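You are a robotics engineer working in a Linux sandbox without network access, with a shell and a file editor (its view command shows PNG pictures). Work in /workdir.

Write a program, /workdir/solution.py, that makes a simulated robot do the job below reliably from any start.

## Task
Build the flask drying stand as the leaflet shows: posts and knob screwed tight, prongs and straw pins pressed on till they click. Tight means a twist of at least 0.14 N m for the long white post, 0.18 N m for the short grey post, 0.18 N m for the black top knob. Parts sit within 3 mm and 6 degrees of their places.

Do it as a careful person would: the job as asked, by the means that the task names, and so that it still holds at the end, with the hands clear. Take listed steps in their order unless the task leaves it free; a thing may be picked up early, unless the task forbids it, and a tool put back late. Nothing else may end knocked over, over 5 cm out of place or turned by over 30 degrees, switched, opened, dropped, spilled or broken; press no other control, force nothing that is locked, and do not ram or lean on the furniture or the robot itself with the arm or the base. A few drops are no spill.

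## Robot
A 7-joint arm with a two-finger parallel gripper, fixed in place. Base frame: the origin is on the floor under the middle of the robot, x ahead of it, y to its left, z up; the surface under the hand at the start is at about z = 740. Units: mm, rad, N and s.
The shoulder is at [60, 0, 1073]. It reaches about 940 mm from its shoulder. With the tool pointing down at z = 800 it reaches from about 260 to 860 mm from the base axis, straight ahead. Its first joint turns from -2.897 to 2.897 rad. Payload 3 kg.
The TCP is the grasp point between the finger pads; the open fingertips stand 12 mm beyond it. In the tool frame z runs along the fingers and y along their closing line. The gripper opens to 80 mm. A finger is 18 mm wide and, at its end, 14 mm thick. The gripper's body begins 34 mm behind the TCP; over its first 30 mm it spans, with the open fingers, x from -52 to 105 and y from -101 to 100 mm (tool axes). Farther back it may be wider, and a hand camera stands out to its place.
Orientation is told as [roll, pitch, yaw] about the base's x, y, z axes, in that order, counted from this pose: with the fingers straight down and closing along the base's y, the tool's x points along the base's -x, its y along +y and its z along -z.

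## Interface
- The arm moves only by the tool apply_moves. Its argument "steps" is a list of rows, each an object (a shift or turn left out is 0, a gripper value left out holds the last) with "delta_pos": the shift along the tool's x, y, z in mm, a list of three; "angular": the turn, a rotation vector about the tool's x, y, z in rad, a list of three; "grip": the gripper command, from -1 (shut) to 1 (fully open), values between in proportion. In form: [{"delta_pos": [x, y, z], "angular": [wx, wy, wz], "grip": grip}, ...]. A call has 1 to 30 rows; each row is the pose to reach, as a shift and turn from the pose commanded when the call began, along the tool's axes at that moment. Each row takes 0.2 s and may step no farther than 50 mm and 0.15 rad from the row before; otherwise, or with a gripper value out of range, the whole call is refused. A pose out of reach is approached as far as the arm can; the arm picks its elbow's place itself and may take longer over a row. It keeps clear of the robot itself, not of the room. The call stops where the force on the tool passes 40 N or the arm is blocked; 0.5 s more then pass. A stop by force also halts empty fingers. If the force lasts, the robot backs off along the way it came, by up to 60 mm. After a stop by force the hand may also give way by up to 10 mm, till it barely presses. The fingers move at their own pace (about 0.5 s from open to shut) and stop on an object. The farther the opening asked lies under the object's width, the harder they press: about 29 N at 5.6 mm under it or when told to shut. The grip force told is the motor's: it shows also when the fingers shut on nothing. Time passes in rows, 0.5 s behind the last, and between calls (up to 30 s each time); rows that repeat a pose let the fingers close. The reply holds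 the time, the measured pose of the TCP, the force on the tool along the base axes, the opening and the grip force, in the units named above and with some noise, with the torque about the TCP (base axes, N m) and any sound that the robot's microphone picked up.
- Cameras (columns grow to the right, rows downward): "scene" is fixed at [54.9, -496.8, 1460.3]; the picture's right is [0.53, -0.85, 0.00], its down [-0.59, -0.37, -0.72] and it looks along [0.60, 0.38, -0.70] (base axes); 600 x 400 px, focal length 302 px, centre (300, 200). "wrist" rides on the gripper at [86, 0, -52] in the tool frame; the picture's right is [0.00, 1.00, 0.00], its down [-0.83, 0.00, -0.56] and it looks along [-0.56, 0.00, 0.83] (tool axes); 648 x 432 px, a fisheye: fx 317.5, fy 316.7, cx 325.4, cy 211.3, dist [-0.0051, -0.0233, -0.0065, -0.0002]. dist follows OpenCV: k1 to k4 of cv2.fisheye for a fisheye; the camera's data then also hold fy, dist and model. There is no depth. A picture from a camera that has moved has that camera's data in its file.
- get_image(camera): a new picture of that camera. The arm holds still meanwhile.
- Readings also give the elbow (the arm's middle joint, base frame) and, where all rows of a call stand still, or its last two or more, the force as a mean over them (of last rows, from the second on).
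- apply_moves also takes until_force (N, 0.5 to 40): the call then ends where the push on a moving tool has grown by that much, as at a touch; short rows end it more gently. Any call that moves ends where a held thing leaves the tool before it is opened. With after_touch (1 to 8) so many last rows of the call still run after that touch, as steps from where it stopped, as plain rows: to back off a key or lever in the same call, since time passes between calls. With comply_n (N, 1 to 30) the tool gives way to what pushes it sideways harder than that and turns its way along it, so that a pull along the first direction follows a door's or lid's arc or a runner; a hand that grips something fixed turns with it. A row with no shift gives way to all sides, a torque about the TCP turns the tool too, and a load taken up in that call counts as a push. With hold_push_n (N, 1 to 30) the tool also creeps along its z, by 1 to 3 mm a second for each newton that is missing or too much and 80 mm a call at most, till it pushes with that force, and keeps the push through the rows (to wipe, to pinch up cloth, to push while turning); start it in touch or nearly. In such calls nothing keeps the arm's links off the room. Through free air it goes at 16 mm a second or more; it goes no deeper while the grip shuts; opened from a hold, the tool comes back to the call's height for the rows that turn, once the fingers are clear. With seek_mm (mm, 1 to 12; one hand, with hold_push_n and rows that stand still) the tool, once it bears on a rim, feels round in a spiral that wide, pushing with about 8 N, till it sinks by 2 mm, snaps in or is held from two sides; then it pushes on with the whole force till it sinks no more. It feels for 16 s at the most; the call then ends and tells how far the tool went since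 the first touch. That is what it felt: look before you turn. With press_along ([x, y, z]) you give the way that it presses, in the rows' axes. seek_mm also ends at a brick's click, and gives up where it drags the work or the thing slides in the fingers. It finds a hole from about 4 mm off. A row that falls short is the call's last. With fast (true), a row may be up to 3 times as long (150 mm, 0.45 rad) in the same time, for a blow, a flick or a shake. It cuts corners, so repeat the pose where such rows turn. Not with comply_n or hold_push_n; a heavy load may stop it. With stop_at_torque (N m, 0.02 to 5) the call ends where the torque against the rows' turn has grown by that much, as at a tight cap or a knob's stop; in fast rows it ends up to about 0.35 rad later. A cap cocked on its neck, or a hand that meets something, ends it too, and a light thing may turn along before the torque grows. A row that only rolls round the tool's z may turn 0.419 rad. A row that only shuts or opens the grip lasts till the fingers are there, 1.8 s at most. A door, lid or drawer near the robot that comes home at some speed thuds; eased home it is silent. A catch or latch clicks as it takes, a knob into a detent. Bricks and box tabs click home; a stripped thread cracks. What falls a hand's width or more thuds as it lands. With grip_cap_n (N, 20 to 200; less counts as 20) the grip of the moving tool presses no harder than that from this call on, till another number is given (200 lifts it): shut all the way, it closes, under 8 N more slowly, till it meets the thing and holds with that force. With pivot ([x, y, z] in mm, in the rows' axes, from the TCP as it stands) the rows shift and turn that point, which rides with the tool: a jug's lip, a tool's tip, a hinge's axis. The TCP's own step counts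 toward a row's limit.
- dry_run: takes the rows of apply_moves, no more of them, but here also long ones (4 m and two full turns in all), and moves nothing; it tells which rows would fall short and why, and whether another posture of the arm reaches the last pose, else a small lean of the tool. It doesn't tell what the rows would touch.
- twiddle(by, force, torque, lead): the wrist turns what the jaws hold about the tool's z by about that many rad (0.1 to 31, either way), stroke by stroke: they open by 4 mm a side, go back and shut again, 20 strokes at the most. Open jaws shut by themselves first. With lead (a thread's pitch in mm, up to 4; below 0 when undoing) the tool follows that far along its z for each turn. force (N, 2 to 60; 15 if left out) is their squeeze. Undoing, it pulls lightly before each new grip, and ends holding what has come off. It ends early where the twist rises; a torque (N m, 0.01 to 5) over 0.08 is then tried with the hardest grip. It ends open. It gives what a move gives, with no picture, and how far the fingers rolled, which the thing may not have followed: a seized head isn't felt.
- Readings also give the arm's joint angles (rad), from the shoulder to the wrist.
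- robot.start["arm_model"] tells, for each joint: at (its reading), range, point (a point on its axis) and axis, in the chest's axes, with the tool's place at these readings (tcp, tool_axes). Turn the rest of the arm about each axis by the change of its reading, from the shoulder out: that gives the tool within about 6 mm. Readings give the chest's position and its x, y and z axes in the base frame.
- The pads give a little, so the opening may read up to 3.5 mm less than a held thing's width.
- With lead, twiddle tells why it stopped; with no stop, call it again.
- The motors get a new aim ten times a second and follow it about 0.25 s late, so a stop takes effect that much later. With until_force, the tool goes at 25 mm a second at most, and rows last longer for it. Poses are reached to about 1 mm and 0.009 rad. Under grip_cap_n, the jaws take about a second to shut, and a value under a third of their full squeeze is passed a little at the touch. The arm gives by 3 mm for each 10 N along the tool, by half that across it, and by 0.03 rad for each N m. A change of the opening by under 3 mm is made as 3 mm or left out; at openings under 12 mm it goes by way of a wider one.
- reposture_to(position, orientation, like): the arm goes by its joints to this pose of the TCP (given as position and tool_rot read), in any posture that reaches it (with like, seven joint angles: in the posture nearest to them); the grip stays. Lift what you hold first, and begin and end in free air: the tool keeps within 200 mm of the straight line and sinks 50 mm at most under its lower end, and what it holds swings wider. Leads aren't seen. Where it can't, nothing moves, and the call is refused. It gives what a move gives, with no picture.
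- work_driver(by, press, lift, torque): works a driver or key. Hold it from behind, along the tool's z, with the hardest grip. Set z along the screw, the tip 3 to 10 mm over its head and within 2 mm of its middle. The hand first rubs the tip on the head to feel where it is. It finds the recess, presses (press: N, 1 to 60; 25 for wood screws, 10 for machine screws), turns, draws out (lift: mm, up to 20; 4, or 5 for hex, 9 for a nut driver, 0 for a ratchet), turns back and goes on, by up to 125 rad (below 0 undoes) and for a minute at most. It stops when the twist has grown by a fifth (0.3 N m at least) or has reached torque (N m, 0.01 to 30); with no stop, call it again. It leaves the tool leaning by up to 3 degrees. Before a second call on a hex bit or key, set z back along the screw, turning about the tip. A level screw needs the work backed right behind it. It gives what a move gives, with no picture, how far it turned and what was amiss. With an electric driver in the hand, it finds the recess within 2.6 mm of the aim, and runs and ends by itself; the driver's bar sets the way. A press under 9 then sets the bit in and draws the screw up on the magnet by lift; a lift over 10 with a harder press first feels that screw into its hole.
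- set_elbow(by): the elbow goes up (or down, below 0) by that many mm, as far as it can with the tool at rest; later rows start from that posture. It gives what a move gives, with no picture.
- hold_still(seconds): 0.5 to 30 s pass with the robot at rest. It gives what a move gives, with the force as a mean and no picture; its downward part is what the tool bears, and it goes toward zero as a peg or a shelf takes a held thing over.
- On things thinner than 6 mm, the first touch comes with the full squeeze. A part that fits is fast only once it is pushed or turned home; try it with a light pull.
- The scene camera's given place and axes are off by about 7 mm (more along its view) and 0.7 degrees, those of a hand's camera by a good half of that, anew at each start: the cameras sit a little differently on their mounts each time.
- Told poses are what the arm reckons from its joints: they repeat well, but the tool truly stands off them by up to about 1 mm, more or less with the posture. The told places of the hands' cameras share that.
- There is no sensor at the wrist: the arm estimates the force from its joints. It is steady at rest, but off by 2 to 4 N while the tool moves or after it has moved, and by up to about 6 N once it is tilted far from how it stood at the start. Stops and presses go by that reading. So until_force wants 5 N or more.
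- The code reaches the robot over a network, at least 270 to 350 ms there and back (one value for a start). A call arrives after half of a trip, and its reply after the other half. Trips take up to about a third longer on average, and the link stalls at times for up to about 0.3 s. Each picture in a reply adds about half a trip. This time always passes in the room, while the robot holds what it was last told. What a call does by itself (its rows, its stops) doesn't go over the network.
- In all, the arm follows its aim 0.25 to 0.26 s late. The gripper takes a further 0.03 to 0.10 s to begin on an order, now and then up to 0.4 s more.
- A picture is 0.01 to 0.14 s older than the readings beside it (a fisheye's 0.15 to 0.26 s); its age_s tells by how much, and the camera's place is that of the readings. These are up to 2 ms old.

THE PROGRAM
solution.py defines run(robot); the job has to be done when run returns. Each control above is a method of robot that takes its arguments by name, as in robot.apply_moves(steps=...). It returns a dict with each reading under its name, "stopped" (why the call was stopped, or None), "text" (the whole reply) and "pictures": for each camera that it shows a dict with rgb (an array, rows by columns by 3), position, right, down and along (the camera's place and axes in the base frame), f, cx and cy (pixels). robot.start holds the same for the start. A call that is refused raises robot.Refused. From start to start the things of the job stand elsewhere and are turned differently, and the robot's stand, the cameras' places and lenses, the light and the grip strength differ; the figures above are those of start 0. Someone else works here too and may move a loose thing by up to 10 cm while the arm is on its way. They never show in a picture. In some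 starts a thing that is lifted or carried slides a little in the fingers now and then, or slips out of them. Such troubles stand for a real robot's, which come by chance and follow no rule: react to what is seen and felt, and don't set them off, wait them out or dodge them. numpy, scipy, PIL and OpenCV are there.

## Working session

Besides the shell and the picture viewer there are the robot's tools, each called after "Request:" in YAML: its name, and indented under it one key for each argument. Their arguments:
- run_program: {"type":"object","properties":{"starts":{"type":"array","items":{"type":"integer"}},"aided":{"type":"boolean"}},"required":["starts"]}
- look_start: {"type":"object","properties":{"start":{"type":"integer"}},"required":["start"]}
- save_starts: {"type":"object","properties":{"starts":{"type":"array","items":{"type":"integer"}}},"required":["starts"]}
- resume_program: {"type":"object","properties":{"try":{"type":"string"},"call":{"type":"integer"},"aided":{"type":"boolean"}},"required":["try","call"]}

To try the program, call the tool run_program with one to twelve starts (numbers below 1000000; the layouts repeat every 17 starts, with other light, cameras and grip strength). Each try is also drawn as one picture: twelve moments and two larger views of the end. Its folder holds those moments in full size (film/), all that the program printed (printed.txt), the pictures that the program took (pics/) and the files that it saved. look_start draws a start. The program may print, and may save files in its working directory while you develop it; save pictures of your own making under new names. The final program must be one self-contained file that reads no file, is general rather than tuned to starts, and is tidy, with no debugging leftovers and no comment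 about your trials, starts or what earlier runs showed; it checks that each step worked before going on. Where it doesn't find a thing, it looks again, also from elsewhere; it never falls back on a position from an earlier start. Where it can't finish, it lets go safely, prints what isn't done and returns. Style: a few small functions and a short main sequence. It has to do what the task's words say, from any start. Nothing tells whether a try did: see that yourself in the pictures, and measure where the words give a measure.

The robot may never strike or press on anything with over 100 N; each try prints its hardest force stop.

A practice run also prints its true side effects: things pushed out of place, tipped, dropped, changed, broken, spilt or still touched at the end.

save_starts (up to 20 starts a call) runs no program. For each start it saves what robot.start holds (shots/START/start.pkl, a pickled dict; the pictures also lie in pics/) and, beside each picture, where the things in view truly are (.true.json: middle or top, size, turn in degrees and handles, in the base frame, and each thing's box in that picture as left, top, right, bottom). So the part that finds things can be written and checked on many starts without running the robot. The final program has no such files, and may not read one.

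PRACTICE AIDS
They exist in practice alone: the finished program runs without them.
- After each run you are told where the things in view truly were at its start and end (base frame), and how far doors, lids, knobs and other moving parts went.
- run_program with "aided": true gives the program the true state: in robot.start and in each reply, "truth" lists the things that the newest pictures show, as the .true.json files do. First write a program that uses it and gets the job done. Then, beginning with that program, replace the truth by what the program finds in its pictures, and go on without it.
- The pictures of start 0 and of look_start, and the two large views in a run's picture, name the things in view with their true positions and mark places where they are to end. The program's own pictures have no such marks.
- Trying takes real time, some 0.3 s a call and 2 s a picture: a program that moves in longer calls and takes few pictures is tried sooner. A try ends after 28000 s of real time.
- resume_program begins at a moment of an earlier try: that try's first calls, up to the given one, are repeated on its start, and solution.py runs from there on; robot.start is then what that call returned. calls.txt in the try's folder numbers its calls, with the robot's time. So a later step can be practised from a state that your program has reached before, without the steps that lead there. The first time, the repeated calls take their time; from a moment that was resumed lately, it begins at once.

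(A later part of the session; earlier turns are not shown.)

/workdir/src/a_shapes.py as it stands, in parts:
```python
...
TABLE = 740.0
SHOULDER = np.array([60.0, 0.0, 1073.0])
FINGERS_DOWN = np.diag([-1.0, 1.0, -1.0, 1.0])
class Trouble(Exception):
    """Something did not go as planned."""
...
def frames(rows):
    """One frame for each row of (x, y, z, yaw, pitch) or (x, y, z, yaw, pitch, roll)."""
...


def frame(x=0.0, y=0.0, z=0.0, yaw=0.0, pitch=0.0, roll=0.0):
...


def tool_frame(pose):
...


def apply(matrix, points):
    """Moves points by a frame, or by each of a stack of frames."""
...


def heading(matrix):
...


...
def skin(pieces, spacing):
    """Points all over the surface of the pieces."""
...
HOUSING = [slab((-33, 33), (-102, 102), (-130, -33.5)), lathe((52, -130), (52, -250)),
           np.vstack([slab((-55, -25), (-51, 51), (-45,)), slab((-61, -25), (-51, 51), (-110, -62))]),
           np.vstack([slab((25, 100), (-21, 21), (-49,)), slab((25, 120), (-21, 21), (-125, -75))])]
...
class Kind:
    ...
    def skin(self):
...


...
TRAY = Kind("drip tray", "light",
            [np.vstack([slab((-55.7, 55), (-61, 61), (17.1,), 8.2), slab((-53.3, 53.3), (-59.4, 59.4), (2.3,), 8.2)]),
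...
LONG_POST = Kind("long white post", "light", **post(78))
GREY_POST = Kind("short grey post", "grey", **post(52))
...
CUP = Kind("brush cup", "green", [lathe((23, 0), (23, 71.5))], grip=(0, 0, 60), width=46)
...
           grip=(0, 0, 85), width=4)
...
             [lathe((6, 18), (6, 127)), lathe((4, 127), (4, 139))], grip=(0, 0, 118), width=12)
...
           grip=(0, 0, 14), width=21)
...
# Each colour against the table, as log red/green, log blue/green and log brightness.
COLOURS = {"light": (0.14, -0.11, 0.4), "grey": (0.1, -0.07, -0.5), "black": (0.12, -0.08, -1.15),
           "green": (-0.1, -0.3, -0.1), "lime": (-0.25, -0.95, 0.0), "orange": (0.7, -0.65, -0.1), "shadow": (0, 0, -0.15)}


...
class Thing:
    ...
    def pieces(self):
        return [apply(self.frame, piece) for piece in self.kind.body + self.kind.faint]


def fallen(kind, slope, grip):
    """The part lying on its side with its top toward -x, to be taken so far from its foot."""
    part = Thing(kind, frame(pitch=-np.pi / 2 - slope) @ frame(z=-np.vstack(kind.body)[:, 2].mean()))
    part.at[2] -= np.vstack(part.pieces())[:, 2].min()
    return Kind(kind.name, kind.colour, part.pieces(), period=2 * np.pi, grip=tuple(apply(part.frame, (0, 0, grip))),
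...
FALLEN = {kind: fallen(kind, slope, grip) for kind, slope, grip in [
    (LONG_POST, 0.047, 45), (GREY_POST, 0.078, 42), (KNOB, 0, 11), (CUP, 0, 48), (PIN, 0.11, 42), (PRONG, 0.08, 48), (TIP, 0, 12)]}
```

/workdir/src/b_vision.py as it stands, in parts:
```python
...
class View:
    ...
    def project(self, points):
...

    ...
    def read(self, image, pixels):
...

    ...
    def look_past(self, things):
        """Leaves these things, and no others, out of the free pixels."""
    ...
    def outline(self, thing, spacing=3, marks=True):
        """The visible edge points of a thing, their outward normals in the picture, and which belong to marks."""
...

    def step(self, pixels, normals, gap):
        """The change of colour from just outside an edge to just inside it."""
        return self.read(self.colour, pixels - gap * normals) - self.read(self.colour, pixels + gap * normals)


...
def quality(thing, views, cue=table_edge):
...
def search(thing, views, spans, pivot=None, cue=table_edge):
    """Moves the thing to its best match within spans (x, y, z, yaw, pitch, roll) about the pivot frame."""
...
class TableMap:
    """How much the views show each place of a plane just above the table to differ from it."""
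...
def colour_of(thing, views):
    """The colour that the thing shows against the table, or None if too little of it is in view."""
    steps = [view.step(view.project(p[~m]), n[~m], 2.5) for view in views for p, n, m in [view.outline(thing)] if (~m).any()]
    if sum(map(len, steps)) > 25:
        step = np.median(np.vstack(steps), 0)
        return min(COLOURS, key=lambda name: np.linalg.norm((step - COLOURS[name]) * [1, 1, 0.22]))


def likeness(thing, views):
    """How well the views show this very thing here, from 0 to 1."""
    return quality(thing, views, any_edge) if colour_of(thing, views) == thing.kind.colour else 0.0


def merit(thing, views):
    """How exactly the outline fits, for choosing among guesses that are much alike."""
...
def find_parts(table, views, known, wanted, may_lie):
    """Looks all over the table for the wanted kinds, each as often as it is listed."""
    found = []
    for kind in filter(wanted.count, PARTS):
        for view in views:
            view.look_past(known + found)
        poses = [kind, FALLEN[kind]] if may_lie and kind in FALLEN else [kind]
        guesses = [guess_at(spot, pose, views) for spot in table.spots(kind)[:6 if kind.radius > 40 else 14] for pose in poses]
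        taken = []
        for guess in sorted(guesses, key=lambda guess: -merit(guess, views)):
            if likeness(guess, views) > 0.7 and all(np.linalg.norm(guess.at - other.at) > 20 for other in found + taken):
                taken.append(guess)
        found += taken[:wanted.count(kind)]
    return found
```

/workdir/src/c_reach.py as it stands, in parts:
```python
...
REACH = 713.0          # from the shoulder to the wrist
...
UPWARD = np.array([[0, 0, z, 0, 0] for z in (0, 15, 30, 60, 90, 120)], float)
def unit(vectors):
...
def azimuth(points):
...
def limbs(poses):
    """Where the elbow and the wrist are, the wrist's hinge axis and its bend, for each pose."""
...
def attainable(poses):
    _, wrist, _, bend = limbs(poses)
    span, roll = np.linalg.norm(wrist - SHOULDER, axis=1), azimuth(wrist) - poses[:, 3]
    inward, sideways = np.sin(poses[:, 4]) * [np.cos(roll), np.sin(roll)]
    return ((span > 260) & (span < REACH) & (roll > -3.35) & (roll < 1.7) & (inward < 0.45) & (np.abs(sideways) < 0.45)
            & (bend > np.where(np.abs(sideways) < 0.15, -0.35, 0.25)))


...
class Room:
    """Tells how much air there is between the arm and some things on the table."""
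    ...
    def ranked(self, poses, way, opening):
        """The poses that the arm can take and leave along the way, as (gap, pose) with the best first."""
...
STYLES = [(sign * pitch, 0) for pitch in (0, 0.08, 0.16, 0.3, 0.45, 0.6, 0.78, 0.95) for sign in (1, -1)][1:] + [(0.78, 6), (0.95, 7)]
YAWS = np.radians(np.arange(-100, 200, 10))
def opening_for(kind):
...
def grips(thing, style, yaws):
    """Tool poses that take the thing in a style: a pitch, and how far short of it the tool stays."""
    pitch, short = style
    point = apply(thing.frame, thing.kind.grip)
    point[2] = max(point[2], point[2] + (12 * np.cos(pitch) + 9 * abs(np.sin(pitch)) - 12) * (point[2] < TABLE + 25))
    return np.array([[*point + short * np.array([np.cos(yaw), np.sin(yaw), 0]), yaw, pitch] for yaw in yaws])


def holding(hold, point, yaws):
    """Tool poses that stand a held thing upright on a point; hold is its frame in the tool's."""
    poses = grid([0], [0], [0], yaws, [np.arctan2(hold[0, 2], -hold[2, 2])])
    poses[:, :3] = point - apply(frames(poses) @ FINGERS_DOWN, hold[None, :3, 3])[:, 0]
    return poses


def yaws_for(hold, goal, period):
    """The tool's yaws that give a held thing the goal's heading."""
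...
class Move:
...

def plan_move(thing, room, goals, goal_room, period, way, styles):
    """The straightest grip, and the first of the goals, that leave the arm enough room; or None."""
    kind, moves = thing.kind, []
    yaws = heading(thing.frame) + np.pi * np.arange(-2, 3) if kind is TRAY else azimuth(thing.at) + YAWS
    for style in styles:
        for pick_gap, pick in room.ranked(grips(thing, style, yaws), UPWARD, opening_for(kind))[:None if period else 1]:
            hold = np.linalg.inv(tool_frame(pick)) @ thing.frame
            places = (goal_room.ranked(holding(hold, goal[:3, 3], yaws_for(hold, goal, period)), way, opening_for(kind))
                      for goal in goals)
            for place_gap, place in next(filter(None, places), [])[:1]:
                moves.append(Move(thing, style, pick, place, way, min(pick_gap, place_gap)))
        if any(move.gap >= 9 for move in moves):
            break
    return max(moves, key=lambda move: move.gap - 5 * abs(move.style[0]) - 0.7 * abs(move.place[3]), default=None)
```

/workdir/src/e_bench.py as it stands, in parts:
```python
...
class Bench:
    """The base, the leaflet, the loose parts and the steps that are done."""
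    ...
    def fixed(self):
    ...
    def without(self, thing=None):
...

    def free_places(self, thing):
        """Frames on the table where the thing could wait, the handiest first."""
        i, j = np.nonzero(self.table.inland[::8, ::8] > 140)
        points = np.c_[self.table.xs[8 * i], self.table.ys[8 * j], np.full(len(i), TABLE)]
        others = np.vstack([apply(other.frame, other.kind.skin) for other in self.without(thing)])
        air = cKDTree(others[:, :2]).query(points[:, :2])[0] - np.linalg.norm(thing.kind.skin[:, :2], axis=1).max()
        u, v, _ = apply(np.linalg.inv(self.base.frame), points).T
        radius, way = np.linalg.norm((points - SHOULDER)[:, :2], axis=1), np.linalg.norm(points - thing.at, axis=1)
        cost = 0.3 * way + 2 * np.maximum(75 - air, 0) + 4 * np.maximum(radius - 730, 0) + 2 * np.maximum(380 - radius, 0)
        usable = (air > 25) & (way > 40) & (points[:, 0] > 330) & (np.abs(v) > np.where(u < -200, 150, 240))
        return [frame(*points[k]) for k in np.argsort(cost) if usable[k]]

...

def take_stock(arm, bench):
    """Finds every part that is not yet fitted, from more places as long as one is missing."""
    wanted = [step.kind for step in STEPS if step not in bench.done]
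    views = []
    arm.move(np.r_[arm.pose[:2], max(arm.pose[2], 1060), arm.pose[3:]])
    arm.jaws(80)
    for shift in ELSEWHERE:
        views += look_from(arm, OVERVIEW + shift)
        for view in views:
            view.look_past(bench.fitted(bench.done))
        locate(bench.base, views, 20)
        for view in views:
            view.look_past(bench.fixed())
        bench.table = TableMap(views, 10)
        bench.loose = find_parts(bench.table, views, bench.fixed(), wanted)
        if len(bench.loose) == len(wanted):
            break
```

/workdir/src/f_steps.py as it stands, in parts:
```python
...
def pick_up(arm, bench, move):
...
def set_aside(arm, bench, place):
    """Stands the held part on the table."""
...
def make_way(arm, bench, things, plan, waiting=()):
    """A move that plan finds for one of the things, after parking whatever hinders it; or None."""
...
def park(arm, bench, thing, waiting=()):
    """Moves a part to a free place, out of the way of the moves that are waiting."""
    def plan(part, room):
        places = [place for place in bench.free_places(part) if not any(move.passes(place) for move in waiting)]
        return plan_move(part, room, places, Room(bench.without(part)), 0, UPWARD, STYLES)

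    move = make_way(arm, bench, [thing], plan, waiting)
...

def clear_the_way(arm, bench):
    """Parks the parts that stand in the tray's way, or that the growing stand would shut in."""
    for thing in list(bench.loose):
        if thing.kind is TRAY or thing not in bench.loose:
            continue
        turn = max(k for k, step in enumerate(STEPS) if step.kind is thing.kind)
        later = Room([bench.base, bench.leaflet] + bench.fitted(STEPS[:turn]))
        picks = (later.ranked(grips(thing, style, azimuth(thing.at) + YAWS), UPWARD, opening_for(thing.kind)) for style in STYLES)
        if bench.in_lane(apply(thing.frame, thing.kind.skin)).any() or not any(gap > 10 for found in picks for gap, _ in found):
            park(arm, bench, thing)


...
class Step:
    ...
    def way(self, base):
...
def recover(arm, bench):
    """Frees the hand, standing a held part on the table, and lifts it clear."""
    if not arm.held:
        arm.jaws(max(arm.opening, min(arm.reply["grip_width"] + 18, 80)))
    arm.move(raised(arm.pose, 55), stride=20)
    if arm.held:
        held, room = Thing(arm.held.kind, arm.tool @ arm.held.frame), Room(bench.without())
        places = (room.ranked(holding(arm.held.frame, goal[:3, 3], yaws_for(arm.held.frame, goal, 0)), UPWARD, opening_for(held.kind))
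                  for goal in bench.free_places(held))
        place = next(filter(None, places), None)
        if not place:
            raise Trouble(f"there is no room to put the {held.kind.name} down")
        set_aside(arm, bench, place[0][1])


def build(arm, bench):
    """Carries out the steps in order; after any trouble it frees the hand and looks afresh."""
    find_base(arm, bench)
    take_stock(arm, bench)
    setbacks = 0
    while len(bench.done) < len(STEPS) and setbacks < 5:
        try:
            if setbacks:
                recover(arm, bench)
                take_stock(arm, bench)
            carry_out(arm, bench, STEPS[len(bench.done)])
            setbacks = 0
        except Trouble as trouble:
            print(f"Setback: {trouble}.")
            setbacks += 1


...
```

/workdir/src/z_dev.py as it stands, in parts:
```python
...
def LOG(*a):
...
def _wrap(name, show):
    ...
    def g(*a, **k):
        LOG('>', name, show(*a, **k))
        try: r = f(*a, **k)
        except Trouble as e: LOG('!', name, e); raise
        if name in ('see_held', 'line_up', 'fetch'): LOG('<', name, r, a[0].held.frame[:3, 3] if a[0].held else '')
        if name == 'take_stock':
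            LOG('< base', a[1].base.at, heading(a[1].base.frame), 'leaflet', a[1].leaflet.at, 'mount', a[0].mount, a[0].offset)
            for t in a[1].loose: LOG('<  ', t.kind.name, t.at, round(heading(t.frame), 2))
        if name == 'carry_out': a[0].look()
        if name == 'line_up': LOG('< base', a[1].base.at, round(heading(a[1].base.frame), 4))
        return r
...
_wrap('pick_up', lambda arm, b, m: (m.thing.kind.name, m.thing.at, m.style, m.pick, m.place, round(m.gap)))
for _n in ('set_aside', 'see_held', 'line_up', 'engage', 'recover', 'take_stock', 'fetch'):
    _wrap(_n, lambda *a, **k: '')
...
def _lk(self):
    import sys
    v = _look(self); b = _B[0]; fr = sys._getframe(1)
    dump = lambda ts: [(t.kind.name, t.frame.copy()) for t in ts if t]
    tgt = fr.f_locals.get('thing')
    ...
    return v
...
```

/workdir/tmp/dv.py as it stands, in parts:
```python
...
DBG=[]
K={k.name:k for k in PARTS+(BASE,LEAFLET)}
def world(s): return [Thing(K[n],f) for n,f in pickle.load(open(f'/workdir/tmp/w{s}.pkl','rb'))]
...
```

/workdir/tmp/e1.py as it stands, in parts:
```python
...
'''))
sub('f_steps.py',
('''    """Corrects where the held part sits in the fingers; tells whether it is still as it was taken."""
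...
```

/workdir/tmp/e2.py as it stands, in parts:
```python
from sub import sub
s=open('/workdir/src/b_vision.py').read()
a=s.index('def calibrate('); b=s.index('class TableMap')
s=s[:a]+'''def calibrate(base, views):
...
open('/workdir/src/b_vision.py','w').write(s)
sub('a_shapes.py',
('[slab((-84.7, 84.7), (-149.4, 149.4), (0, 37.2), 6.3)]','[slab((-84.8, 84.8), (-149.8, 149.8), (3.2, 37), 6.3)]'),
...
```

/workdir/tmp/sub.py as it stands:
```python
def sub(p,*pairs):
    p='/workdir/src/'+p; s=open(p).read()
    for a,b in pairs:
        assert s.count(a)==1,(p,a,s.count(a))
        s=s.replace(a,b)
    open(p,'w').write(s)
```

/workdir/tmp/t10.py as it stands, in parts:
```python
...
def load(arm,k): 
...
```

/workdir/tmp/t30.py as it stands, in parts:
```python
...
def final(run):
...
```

```bash
cd /workdir/tmp && grep -E "< +(top knob|short grey)|> pick_up|> take_stock" ../runs/022_start12/log.txt | cut -c1-120 | head -20; cat o1.txt
```

```text
[  22 p 10 t  38.5] > take_stock 
[  22 p 10 t  38.5] <   short grey post [551.4  102.15 740.  ] 0.0
[  22 p 10 t  38.5] <   top knob [866.29   2.42 740.  ] 0.0
[  22 p 10 t  38.5] > pick_up ('short grey post', array([551.4 , 102.15, 740.  ]), (0, 0), array([551.4 , 102.15, 793.  
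[  37 p 13 t  92.5] > pick_up ('top knob', array([866.29,   2.42, 740.  ]), (-0.08, 0), array([866.29,   2.42, 755.68,  
[  52 p 16 t 124.4] > pick_up ('drip tray', array([407.4 ,  12.79, 740.  ]), (0, 0), array([397.26, -54.45, 757.  ,   1.
[  70 p 20 t 160.2] > take_stock 
[ 112 p 38 t 274.6] <   short grey post [ 647.09 -259.27  740.  ] 0.0
[ 112 p 38 t 274.6] > pick_up ('drip tray', array([549.61, 531.74, 740.  ]), (0, 0), array([486.88, 557.97, 757.  ,  -0.
[ 130 p 42 t 342.1] > take_stock 
[ 172 p 60 t 461.1] <   short grey post [ 647.   -259.53  740.  ] 0.0
[ 172 p 60 t 461.1] > pick_up ('drip tray', array([350.02, 236.1 , 740.  ]), (0.08, 0), array([339.87, 168.86, 757.68,  
[ 183 p 62 t 510.7] > take_stock 
[ 225 p 80 t 621.8] <   short grey post [ 646.77 -259.59  740.  ] 0.0
[ 225 p 80 t 621.8] > pick_up ('drip tray', array([350.87, 238.96, 740.  ]), (0.08, 0), array([339.52, 171.92, 757.68,  
[ 235 p 82 t 669.1] > take_stock 
[ 277 p100 t 788.3] <   short grey post [ 647.06 -259.84  740.  ] 0.0
[ 277 p100 t 788.3] > pick_up ('drip tray', array([356.31, 236.7 , 740.  ]), (0.08, 0), array([338.24, 171.14, 757.68,  
022_start12 21 17 17 184 {} [('top knob', False, array([ 648., -260.,  740.])), ('short grey post', False, array([407., 242., 740.]))]
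```

```bash
cd /workdir/tmp && cat o1.txt; cat > e3.py <<'EOF'
from sub import sub
sub('a_shapes.py',
('''COLOURS = {"light": (0.14, -0.11, 0.4), "grey": (0.1, -0.07, -0.5), "black": (0.12, -0.08, -1.15),
           "green": (-0.1, -0.3, -0.1), "lime": (-0.25, -0.95, 0.0), "orange": (0.7, -0.65, -0.1), "shadow": (0, 0, -0.15)}
''','''COLOURS = {"light": (0.15, -0.11, 0.3), "grey": (0.11, -0.07, -0.48), "black": (0.12, -0.08, -1.3),
           "green": (-0.11, -0.32, -0.15), "lime": (-0.27, -1.05, 0), "orange": (0.8, -0.7, -0.3), "shadow": (0, 0, -0.15)}
'''),
('''        return [apply(self.frame, piece) for piece in self.kind.body + self.kind.faint]
''','''        return [apply(self.frame, piece) for piece in self.kind.body + self.kind.faint]

    def as_part(self):
        """The same thing, described as the part that it is even if it has fallen over."""
        upright = self.kind.upright
        return Thing(upright.kind, self.frame @ upright.frame) if upright else self
'''),
('(PRONG, 0.08, 48)','(PRONG, 0.08, 55)'))
sub('b_vision.py',
('''    def step(self, pixels, normals, gap):
        """The change of colour from just outside an edge to just inside it."""
        return self.read(self.colour, pixels - gap * normals) - self.read(self.colour, pixels + gap * normals)
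''','''    def step(self, pixels, normals, outside, inside):
        """The change of colour from so many pixels outside an edge to so many inside it."""
        return self.read(self.colour, pixels - inside * normals) - self.read(self.colour, pixels + outside * normals)
'''),
('normals, gap)\n            found','normals, gap, gap)\n            found'),
('''    steps = [view.step(view.project(p[~m]), n[~m], 2.5) for view in views for p, n, m in [view.outline(thing)] if (~m).any()]
''','''    outlines = [(view, *view.outline(thing.as_part(), marks=False)) for view in views]
    steps = [view.step(view.project(points), normals, 7, 2.5) for view, points, normals, _ in outlines if len(points)]
'''),
('''def likeness(thing, views):
    """How well the views show this very thing here, from 0 to 1."""
    return quality(thing, views, any_edge) if colour_of(thing, views) == thing.kind.colour else 0.0
''','''def shows(thing, views):
    """Whether the views show this very thing here."""
    return quality(thing, views, any_edge) > 0.7 and colour_of(thing, views) == thing.kind.colour and merit(thing, views) > 0.3
'''),
('if likeness(guess, views) > 0.7 and all','if shows(guess, views) and all'))
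sub('c_reach.py',
('''    point[2] = max(point[2], point[2] + (12 * np.cos(pitch) + 9 * abs(np.sin(pitch)) - 12) * (point[2] < TABLE + 25))
''','''    depth = max(12 * np.cos(pitch) + 9 * abs(np.sin(pitch)), 12)
    if point[2] < TABLE + 25:
        point[2] = max(point[2] - 12, TABLE + 2) + depth
'''),
('''    poses[:, :3] = point - apply(frames(poses) @ FINGERS_DOWN, hold[None, :3, 3])[:, 0]
    return poses
''','''    lowest = TABLE + 5 - apply(tool_frame(poses[0]), np.vstack(HOUSING))[:, 2].min()
    poses[:, :3] = point - apply(frames(poses) @ FINGERS_DOWN, hold[None, :3, 3])[:, 0]
    poses[:, 2] = np.maximum(poses[:, 2], lowest)
    return poses
'''),
('''def plan_move(thing, room, goals, goal_room, period, way, styles):
    """The straightest grip, and the first of the goals, that leave the arm enough room; or None."""
    kind, moves = thing.kind, []
    yaws = heading(thing.frame) + np.pi * np.arange(-2, 3) if kind is TRAY else azimuth(thing.at) + YAWS
    for style in styles:
        for pick_gap, pick in room.ranked(grips(thing, style, yaws), UPWARD, opening_for(kind))[:None if period else 1]:
            hold = np.linalg.inv(tool_frame(pick)) @ thing.frame
            places = (goal_room.ranked(holding(hold, goal[:3, 3], yaws_for(hold, goal, period)), way, opening_for(kind))
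                      for goal in goals)
            for place_gap, place in next(filter(None, places), [])[:1]:
                moves.append(Move(thing, style, pick, place, way, min(pick_gap, place_gap)))
''','''def placings(held, goals, room, period=0, way=UPWARD):
    """The best (gap, pose) for standing a held thing on the first of the goals that has room, in a list; or an empty list."""
    found = (room.ranked(holding(held.frame, goal[:3, 3], yaws_for(held.frame, goal, period)), way, opening_for(held.kind))
             for goal in goals)
    return next(filter(None, found), [])[:1]


def plan_stand_up(thing, room, goals, goal_room):
    """Takes a fallen part with the hand leaning toward its top, to stand it up with the hand leaning the other way."""
    style, part = (-0.5, 0), thing.as_part()
    picks = grips(thing, style, heading(thing.frame) + 2 * np.pi * np.arange(-1, 2))
    for pick_gap, pick in room.ranked(picks, UPWARD, opening_for(part.kind)):
        for gap, place in placings(Thing(part.kind, np.linalg.inv(tool_frame(pick)) @ part.frame), goals, goal_room):
            return Move(thing, style, pick, place, UPWARD, min(pick_gap, gap))


def plan_move(thing, room, goals, goal_room, period, way, styles):
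    """The straightest grip, and the first of the goals, that leave the arm enough room; or None."""
    kind, moves = thing.kind, []
    yaws = heading(thing.frame) + np.pi * np.arange(-2, 3) if kind is TRAY or kind.upright else azimuth(thing.at) + YAWS
    for style in styles:
        for pick_gap, pick in room.ranked(grips(thing, style, yaws), UPWARD, opening_for(kind))[:None if period else 1]:
            held = Thing(kind, np.linalg.inv(tool_frame(pick)) @ thing.frame)
            for gap, place in placings(held, goals, goal_room, period, way):
                moves.append(Move(thing, style, pick, place, way, min(pick_gap, gap)))
'''))
sub('e_bench.py',
('return [frame(*points[k]) for k','return [frame(*points[k], azimuth(points[k])) for k'),
('''        bench.table = TableMap(views, 10)
        bench.loose = find_parts(bench.table, views, bench.fixed(), wanted)
''','''        may_lie, bench.table = bool(bench.table), TableMap(views, 10)
        bench.loose = find_parts(bench.table, views, bench.fixed(), wanted, may_lie)
'''))
sub('f_steps.py',
('''        return plan_move(part, room, places, Room(bench.without(part)), 0, UPWARD, STYLES)
''','''        period = part.kind.period if part.kind.upright else 0
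        return plan_move(part, room, places, Room(bench.without(part)), period, UPWARD, STYLES)
'''),
('''def clear_the_way(''','''def stand_up(arm, bench, thing):
    """Stands a fallen part up; one that lies awkwardly for that is laid down afresh instead."""
    def plan(part, room):
        return plan_stand_up(part, room, bench.free_places(part.as_part(), part), Room(bench.without(part)))

    move = make_way(arm, bench, [thing], plan)
    if move:
        pick_up(arm, bench, move)
        arm.held = arm.held.as_part()
        set_aside(arm, bench, move.place)
    elif thing in bench.loose:
        park(arm, bench, thing)


def clear_the_way('''),
('''        held, room = Thing(arm.held.kind, arm.tool @ arm.held.frame), Room(bench.without())
        places = (room.ranked(holding(arm.held.frame, goal[:3, 3], yaws_for(arm.held.frame, goal, 0)), UPWARD, opening_for(held.kind))
                  for goal in bench.free_places(held))
        place = next(filter(None, places), None)
        if not place:
            raise Trouble(f"there is no room to put the {held.kind.name} down")
        set_aside(arm, bench, place[0][1])
''','''        goals = bench.free_places(Thing(arm.held.kind, arm.tool @ arm.held.frame))
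        places = placings(arm.held, goals, Room(bench.without()))
        if not places:
            raise Trouble(f"there is no room to put the {arm.held.kind.name} down")
        set_aside(arm, bench, places[0][1])


def get_ready(arm, bench):
    """Frees the hand, finds the loose parts and stands up any that have fallen over."""
    recover(arm, bench)
    for _ in range(8):
        take_stock(arm, bench)
        lying = [thing for thing in bench.loose if thing.kind.upright]
        if not lying:
            return
        stand_up(arm, bench, lying[0])
    raise Trouble("a part keeps falling over")
'''),
('''    take_stock(arm, bench)
    setbacks = 0''','''    setbacks = 0'''),
('''            if setbacks:
                recover(arm, bench)
                take_stock(arm, bench)
''','''            if setbacks or not bench.table:
                get_ready(arm, bench)
'''))
sub('f_steps.py',('bench.free_places(part.as_part(), part)','bench.free_places(part, part.kind.upright.kind)'))
sub('e_bench.py',('''    def free_places(self, thing):
        """Frames on the table where the thing could wait, the handiest first."""''','''    def free_places(self, thing, kind=None):
        """Frames on the table where the thing could wait, as it is or as another kind, the handiest first."""'''),
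('np.linalg.norm(thing.kind.skin[:, :2], axis=1).max()','np.linalg.norm((kind or thing.kind).skin[:, :2], axis=1).max()'))
sub('z_dev.py',("dump = lambda ts: [(t.kind.name, t.frame.copy())","dump = lambda ts: [(t.kind.name + '_' * bool(t.kind.upright), t.frame.copy())"),
("LOG('<  ', t.kind.name, t.at,","LOG('<  ', t.kind.name, 'LYING' * bool(t.kind.upright), t.at,"),("'take_stock', 'fetch')","'take_stock', 'fetch', 'stand_up')"))
EOF
python e3.py; sed -i "s/^K={k.name:k for k in PARTS+(BASE,LEAFLET)}/K={k.name:k for k in PARTS+(BASE,LEAFLET)}; K.update({k.name+'_':f for k,f in FALLEN.items()})/" dv.py; cd ..; ./build.sh; cat > tmp/t34.py <<'EOF'
from t30 import *
S,T=final('024_start9'); V=[s['view'] for s in S]
for v in V: v.look_past(S[0]['fixed'])
b=Bench(); b.base,b.leaflet=S[0]['fixed']; b.table=TableMap(V,10); b.loose=S[0]['loose'][:0]
for k,x,y,yaw in [(TIP,603,-328,-0.6),(LONG_POST,450,-426,3.1),(PRONG,629,372,-0.6),(KNOB,571,-494,-0.7),(CUP,725,211,0.4),(GREY_POST,420,-100,1.5),(PIN,800,-350,-2)]:
    b.loose.append(Thing(FALLEN[k],frame(x,y,TABLE,yaw)))
for t in b.loose:
    t0=time.time(); room=Room(b.without(t)); m=plan_stand_up(t,room,b.free_places(t,t.kind.upright.kind),room)
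    print(t.kind.name,m and (m.pick,m.place,m.gap),round(time.time()-t0,1))
    if not m: m=plan_move(t,room,b.free_places(t),room,2*np.pi,UPWARD,STYLES); print('   relay',m and (m.pick,m.place,m.gap))
EOF
cd tmp; python t34.py
```

```text
022_start12 21 17 17 184 {} [('top knob', False, array([ 648., -260.,  740.])), ('short grey post', False, array([407., 242., 740.]))]
1293 solution.py
prong tip None 0.1
   relay (array([ 604.52, -329.04,  754.  ,   -0.6 ,    0.  ]), array([ 625.53, -381.03,  754.  ,   -0.59,    0.  ]), np.float64(10.462657386574202))
long white post None 0.0
   relay (array([ 470.56, -426.86,  754.  ,   -0.04,    0.  ]), array([ 395.02, -412.03,  754.  ,    2.25,    0.  ]), np.float64(25.0))
flask prong None 0.0
   relay (array([592.06, 397.27, 754.  ,  -0.6 ,   0.  ]), array([468.47, 312.79, 754.  ,   0.65,   0.  ]), np.float64(25.0))
top knob None 0.1
   relay (array([ 572.07, -494.9 ,  756.  ,   -0.7 ,    0.  ]), array([ 528.91, -549.06,  756.  ,   -0.86,    0.  ]), np.float64(25.0))
brush cup (array([713.72, 206.23, 765.85,   0.4 ,  -0.5 ]), array([597.17, 147.74, 788.  ,   3.23,   1.07]), np.float64(25.0)) 0.1
short grey post (array([ 418.39, -122.67,  756.85,    1.5 ,   -0.5 ]), array([450.88,  52.23, 781.6 ,   3.1 ,   1.15]), np.float64(25.0)) 0.1
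straw pin None 0.0
   relay None
```

```bash
cd /workdir/tmp && cat > e3.py <<'EOF'
from sub import sub
sub('c_reach.py',
('''    _, wrist, _, bend = limbs(poses)
''','''    _, wrist, hinge, bend = limbs(poses)
'''),
('''    return ((span > 260) & (span < REACH) & (roll > -3.35) & (roll < 1.7) & (inward < 0.45) & (np.abs(sideways) < 0.45)
            & (bend > np.where(np.abs(sideways) < 0.15, -0.35, 0.25)))
''','''    unflipped = np.cross(hinge, unit(wrist - SHOULDER))[:, 2] > 0.5
    return ((span > 260) & (span < REACH) & (roll > -3.35) & (roll < 1.7) & (inward < 0.45) & (np.abs(sideways) < 0.45)
            & unflipped & (bend > np.where(np.abs(sideways) < 0.15, -0.35, 0.25)))
'''))
EOF
python e3.py; cat > t35.py <<'EOF'
from dv import *
for p in (0,-0.3,-0.5,0.78,0.95,1.07,1.15):
  for z in (757,790):
    P=np.array([[r,0,z,0 if p<=0 else np.pi,p] for r in range(400,1001,60)]); e,w,h,b=limbs(P)
    print(p,z,b,''.join('+' if a else '.' for a in attainable(P)),np.cross(h,unit(w-SHOULDER))[[0,5],2])
EOF
python t35.py; grep -h "apply" ../runs/02[0234]*/log.txt | python -c "
import sys,re,numpy as np
J=np.array([[float(x) for x in re.search(r' j \[([^\]]+)\]',l).group(1).split()] for l in sys.stdin if ' j [' in l]); print(J.min(0),J.max(0))"; python - <<'EOF'
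import pickle
d=pickle.load(open('/workdir/shots/0/start.pkl','rb')); print([j['range'] for j in d['arm_model']['joints']] if 'joints' in d['arm_model'] else d['arm_model'])
EOF
```

```text
0 757 [0.1  0.2  0.31 0.4  0.51 0.62 0.75 0.92 1.19 1.2  1.22] ++++++++... [0.92 0.98]
0 790 [0.21 0.29 0.38 0.47 0.56 0.67 0.79 0.96 1.23 1.24 1.25] ++++++++... [0.96 0.99]
-0.3 757 [-0.44 -0.3  -0.18 -0.06  0.05  0.16  0.28  0.42  0.61  0.84  0.86] .++++++++.. [0.8  0.96]
-0.3 790 [-0.33 -0.2  -0.1   0.    0.11  0.21  0.32  0.45  0.63  0.89  0.9 ] .++++++++.. [0.87 0.98]
-0.5 757 [-0.83 -0.66 -0.51 -0.39 -0.27 -0.15 -0.03  0.11  0.27  0.59  0.61] ....+++++.. [0.68 0.93]
-0.5 790 [-0.73 -0.57 -0.44 -0.32 -0.21 -0.1   0.02  0.14  0.3   0.61  0.65] ...++++++.. [0.75 0.96]
0.78 757 [-1.33 -1.14 -0.97 -0.83 -0.69 -0.56 -0.43 -0.3  -0.14  0.12  0.25] .......+++. [0.5  0.88]
0.78 790 [-1.27 -1.07 -0.91 -0.77 -0.64 -0.52 -0.4  -0.27 -0.12  0.1   0.29] .......+++. [0.55 0.91]
0.95 757 [ 0.96  0.84 -1.22 -1.07 -0.93 -0.8  -0.66 -0.52 -0.36 -0.09  0.03] .........+. [-0.87  0.84]
0.95 790 [ 0.85 -1.35 -1.18 -1.03 -0.89 -0.76 -0.63 -0.5  -0.34 -0.12  0.07] ........++. [-0.93  0.87]
1.07 757 [ 1.18  1.04  0.92  0.81 -1.09 -0.95 -0.81 -0.67 -0.49 -0.16 -0.12] ........... [-0.82  0.82]
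1.07 790 [ 1.07  0.95  0.84 -1.19 -1.05 -0.92 -0.79 -0.65 -0.49 -0.25 -0.08] .........+. [-0.88  0.85]
1.15 757 [ 1.34  1.19  1.06  0.94  0.83  0.72  0.6  -0.76 -0.58 -0.26 -0.22] ........... [-0.78 -0.96]
1.15 790 [ 1.22  1.09  0.98  0.87  0.77 -1.02 -0.88 -0.74 -0.58 -0.31 -0.18] .........+. [-0.85  0.83]
[-2.46 -2.86 -0.58 -3.66] [2.47 2.44 2.21 1.97]
{'at': [0.76934, -0.32149, 0.00052, 2.42932, 0.00017, 1.03411, 0.76917], 'range': [[-2.86234, 2.86234], [-1.72788, 1.72788], [-2.86234, 2.86234], [0.10472, 3.03687], [-2.86234, 2.86234], [-0.57596, 3.12414], [-3.64774, 2.07694]], 'point': [[60.0, 0.0, 0.0], [60.0, 0.0, 0.0], [-11.7, -69.5, 299.8], [44.5, -15.0, 325.9], [311.7, 244.1, 200.3], [311.7, 244.1, 200.3], [374.8, 305.3, 93.2]], 'axis': [[0.0, 0.0, 1.0], [-0.6957, 0.7183, 0.0], [-0.227, -0.2198, 0.9488], [-0.6961, 0.7179, -0.0002], [0.6169, 0.598, -0.5117], [-0.6961, 0.718, -0.0001], [-0.0003, -0.0004, -1.0]], 'slides': [False, False, False, False, False, False, False], 'tcp': [374.8, 305.2, -6.8], 'tool_axes': [[-1.0, -0.0008, 0.0003], [-0.0008, 1.0, -0.0004], [-0.0003, -0.0004, -1.0]]}
```

```bash
cd /workdir && ls && wc -l src/*.py && cat build.sh && cat src/a_shapes.py
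```

```text
__pycache__
arm0.py
arm1.py
build.sh
lib0.py
pics
runs
shots
solution.py
src
start0
tmp
  194 src/a_shapes.py
  302 src/b_vision.py
  192 src/c_reach.py
  112 src/d_arm.py
  100 src/e_bench.py
  325 src/f_steps.py
   69 src/z_dev.py
 1294 total
#!/bin/bash
cd /workdir; if [ "$1" = final ]; then cat src/[a-y]_*.py > solution.py; else cat src/[a-z]_*.py > solution.py; fi; python -m py_compile solution.py && wc -l solution.py
"""Builds the flask drying stand from its loose parts, guided by the wrist camera and by feel.

Lengths are in mm, angles in rad. A tool pose is (x, y, z, yaw, pitch); a frame is a 4 x 4 matrix.
"""
from dataclasses import dataclass, field
from functools import cached_property, lru_cache
from itertools import product

import cv2
import numpy as np
from scipy import ndimage
from scipy.optimize import least_squares, linear_sum_assignment
from scipy.spatial import ConvexHull, cKDTree
from scipy.spatial.transform import Rotation

TABLE = 740.0
SHOULDER = np.array([60.0, 0.0, 1073.0])
FINGERS_DOWN = np.diag([-1.0, 1.0, -1.0, 1.0])


class Trouble(Exception):
    """Something did not go as planned."""


# ---------------------------------------------------------------- frames

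def frames(rows):
    """One frame for each row of (x, y, z, yaw, pitch) or (x, y, z, yaw, pitch, roll)."""
    result = np.tile(np.eye(4), (len(rows), 1, 1))
    result[:, :3, :3] = Rotation.from_euler("ZYX"[:rows.shape[1] - 3], rows[:, 3:]).as_matrix()
    result[:, :3, 3] = rows[:, :3]
    return result


def frame(x=0.0, y=0.0, z=0.0, yaw=0.0, pitch=0.0, roll=0.0):
    return frames(np.array([[x, y, z, yaw, pitch, roll]], float))[0]


def tool_frame(pose):
    return frame(*pose) @ FINGERS_DOWN


def apply(matrix, points):
    """Moves points by a frame, or by each of a stack of frames."""
    shift = matrix[:3, 3] if matrix.ndim == 2 else matrix[:, None, :3, 3]
    return np.asarray(points) @ matrix[..., :3, :3].swapaxes(-1, -2) + shift


def heading(matrix):
    return np.arctan2(matrix[1, 0], matrix[0, 0])


def wrap(angle, period=2 * np.pi):
    return (angle + period / 2) % period - period / 2


def grid(*axes):
    return np.stack(np.meshgrid(*axes, indexing="ij"), -1).reshape(-1, len(axes)).astype(float)


# ---------------------------------------------------------------- shapes, as convex pieces

def lathe(*profile):
    """A piece turned about z from (radius, height) pairs."""
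    turn = np.linspace(0, 2 * np.pi, 32, endpoint=False)
    return np.vstack([np.c_[r * np.cos(turn), r * np.sin(turn), np.full(32, z)] for r, z in profile])


def slab(xs, ys, zs, rounding=0.0):
    corners = grid((xs[0] + rounding, xs[1] - rounding), (ys[0] + rounding, ys[1] - rounding), zs)
    return (corners[:, None] + lathe((rounding, 0))[::2]).reshape(-1, 3) if rounding else corners


def wire(start, end, radius):
    ball = np.array([d for d in product((-1, 0, 1), repeat=3) if any(d)])
    ball = radius * ball / np.linalg.norm(ball, axis=1)[:, None]
    return np.vstack([ball + start, ball + end])


def thrice(piece):
    return [apply(frame(yaw=k * 2 * np.pi / 3), piece) for k in range(3)]


def skin(pieces, spacing):
    """Points all over the surface of the pieces."""
    found = []
    for piece in pieces:
        planes = ConvexHull(piece).equations
        points = grid(*[np.linspace(a, b, int((b - a) / spacing) + 2) for a, b in zip(piece.min(0), piece.max(0))])
        outside = points @ planes[:, :3].T + planes[:, 3]
        depth = outside.max(1)
        found.append((points - depth[:, None] * planes[outside.argmax(1), :3])[np.abs(depth) < spacing / 2])
    return np.vstack(found)


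def fingers(opening):
    pad = slab((-9, 9), (0, 14), (-10, 12))
    knuckle = np.vstack([grid((-10, 10), (7, 16), (0,)), grid((-14, 14), (10, 44), (-28, -45))])
    return [(piece + [0, opening / 2, 0]) * [1, side, 1] for piece in (pad, knuckle) for side in (-1, 1)]


PALM = slab((-34, 34), (-103, 103), (-50, -33))
HOUSING = [slab((-33, 33), (-102, 102), (-130, -33.5)), lathe((52, -130), (52, -250)),
           np.vstack([slab((-55, -25), (-51, 51), (-45,)), slab((-61, -25), (-51, 51), (-110, -62))]),
           np.vstack([slab((25, 100), (-21, 21), (-49,)), slab((25, 120), (-21, 21), (-125, -75))])]


@dataclass(eq=False)
class Kind:
    name: str
    colour: str
    body: list                                    # pieces whose outline shows well
    faint: list = field(default_factory=list)     # pieces that are hard to see, such as chrome
    marks: list = field(default_factory=list)     # flat dark patches
    period: float = 0.0                           # turn after which it looks the same; 0 if round
    grip: tuple = (0.0, 0.0, 0.0)                 # where the fingers take it
    width: float = 0.0                            # its thickness there
    upright: object = None                        # for a fallen part: the part as a Thing in this frame

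    @cached_property
    def radius(self):
        return np.abs(self.body[0][:, 1]).max()

    @cached_property
    def skin(self):
        return skin(self.body + self.faint, 6)


def post(shoulder):
    return dict(body=[lathe((14, 0), (14, 13), (11, 17.5)), lathe((11, 14), (11, shoulder - 0.5))],
                faint=[lathe((4, shoulder), (4, shoulder + 32))], grip=(0, 0, shoulder + 1), width=22)


STUDS = [(40, 0), (-58, 56), (-58, -56), (45, 112), (45, -112), (-45, 112), (-45, -112)]
BASE = Kind("base", "light", [slab((-84.8, 84.8), (-149.8, 149.8), (3.2, 37), 6.3)],
            [lathe((4, 38), (4, 51)) + [*stud, 0] for stud in STUDS] + [lathe((28, 38), (28, 50)) + [-50, 0, 0]],
            marks=[slab((-17.8, 16), (y - 1.05, y + 1.05), (37.9,)) for y in range(-54, 55, 9)], period=2 * np.pi)
PADS = Kind("open finger pads", "black", [slab((-7.5, 7.5), ys, (-7.2, 9.4)) for ys in ((-50.05, -39.7), (39.7, 50.05))])
LEAFLET = Kind("leaflet", "light", [np.vstack([slab((0, 1), (-211, 211), (0,)), slab((135, 136), (-211, 211), (267,))])],
               [np.vstack([slab((8, 200), (-208, 208), (0,)), slab((138, 139), (-208, 208), (262,))])], period=2 * np.pi)
TRAY = Kind("drip tray", "light",
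            [np.vstack([slab((-55.7, 55), (-61, 61), (17.1,), 8.2), slab((-53.3, 53.3), (-59.4, 59.4), (2.3,), 8.2)]),
             slab((-80.1, -54), (-14.9, 14.9), (1.5, 19.3), 1)], period=2 * np.pi, grip=(-68, 0, 17), width=30)
LONG_POST = Kind("long white post", "light", **post(78))
GREY_POST = Kind("short grey post", "grey", **post(52))
DISH = Kind("lid dish", "green", [lathe((44.3, 0.8), (48, 9.5)), lathe((13, 0), (13, 20))], marks=[lathe((4.4, 20))],
            grip=(0, 0, 17), width=26)
HANGER = Kind("seal hanger", "light", [lathe((13, 0), (13, 20))] + thrice(wire((-13, 0, 3), (-40.5, 0, 3), 1.8))
              + thrice(wire((-40.5, 0, 3), (-48.5, 0, 16.6), 1.8)), marks=[lathe((4.4, 20))], period=2 * np.pi / 3,
              grip=(0, 0, 20.5), width=26)
KNOB = Kind("top knob", "black", [lathe((15.4, 0), (16, 16.2), (12, 21))], grip=(0, 0, 15), width=32)
CUP = Kind("brush cup", "green", [lathe((23, 0), (23, 71.5))], grip=(0, 0, 60), width=46)
PIN = Kind("straw pin", "orange", [lathe((11, 0), (11.4, 15), (3, 20))], [lathe((2, 20), (2, 100))],
           grip=(0, 0, 85), width=4)
PRONG = Kind("flask prong", "light", [lathe((15.1, 0), (15.2, 12.3), (7, 18))],
             [lathe((6, 18), (6, 127)), lathe((4, 127), (4, 139))], grip=(0, 0, 118), width=12)
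TIP = Kind("prong tip", "lime", [lathe((9.6, 0.7), (10.2, 5), (10.3, 16.6), (6.3, 22.7), (3.4, 24.2))],
           grip=(0, 0, 14), width=21)
PARTS = (TRAY, DISH, TIP, PIN, LONG_POST, HANGER, PRONG, KNOB, GREY_POST, CUP)    # the easiest to see first

# Each colour against the table, as log red/green, log blue/green and log brightness.
COLOURS = {"light": (0.15, -0.11, 0.3), "grey": (0.11, -0.07, -0.48), "black": (0.12, -0.08, -1.3),
           "green": (-0.11, -0.32, -0.15), "lime": (-0.27, -1.05, 0), "orange": (0.8, -0.7, -0.3), "shadow": (0, 0, -0.15)}


@dataclass(eq=False)
class Thing:
    kind: Kind
    frame: np.ndarray

    @property
    def at(self):
        return self.frame[:3, 3]

    def pieces(self):
        return [apply(self.frame, piece) for piece in self.kind.body + self.kind.faint]

    def as_part(self):
        """The same thing, described as the part that it is even if it has fallen over."""
        upright = self.kind.upright
        return Thing(upright.kind, self.frame @ upright.frame) if upright else self


def fallen(kind, slope, grip):
    """The part lying on its side with its top toward -x, to be taken so far from its foot."""
    part = Thing(kind, frame(pitch=-np.pi / 2 - slope) @ frame(z=-np.vstack(kind.body)[:, 2].mean()))
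    part.at[2] -= np.vstack(part.pieces())[:, 2].min()
    return Kind(kind.name, kind.colour, part.pieces(), period=2 * np.pi, grip=tuple(apply(part.frame, (0, 0, grip))),
                width=kind.width, upright=part)


FALLEN = {kind: fallen(kind, slope, grip) for kind, slope, grip in [
    (LONG_POST, 0.047, 45), (GREY_POST, 0.078, 42), (KNOB, 0, 11), (CUP, 0, 48), (PIN, 0.11, 42), (PRONG, 0.08, 55), (TIP, 0, 12)]}
```

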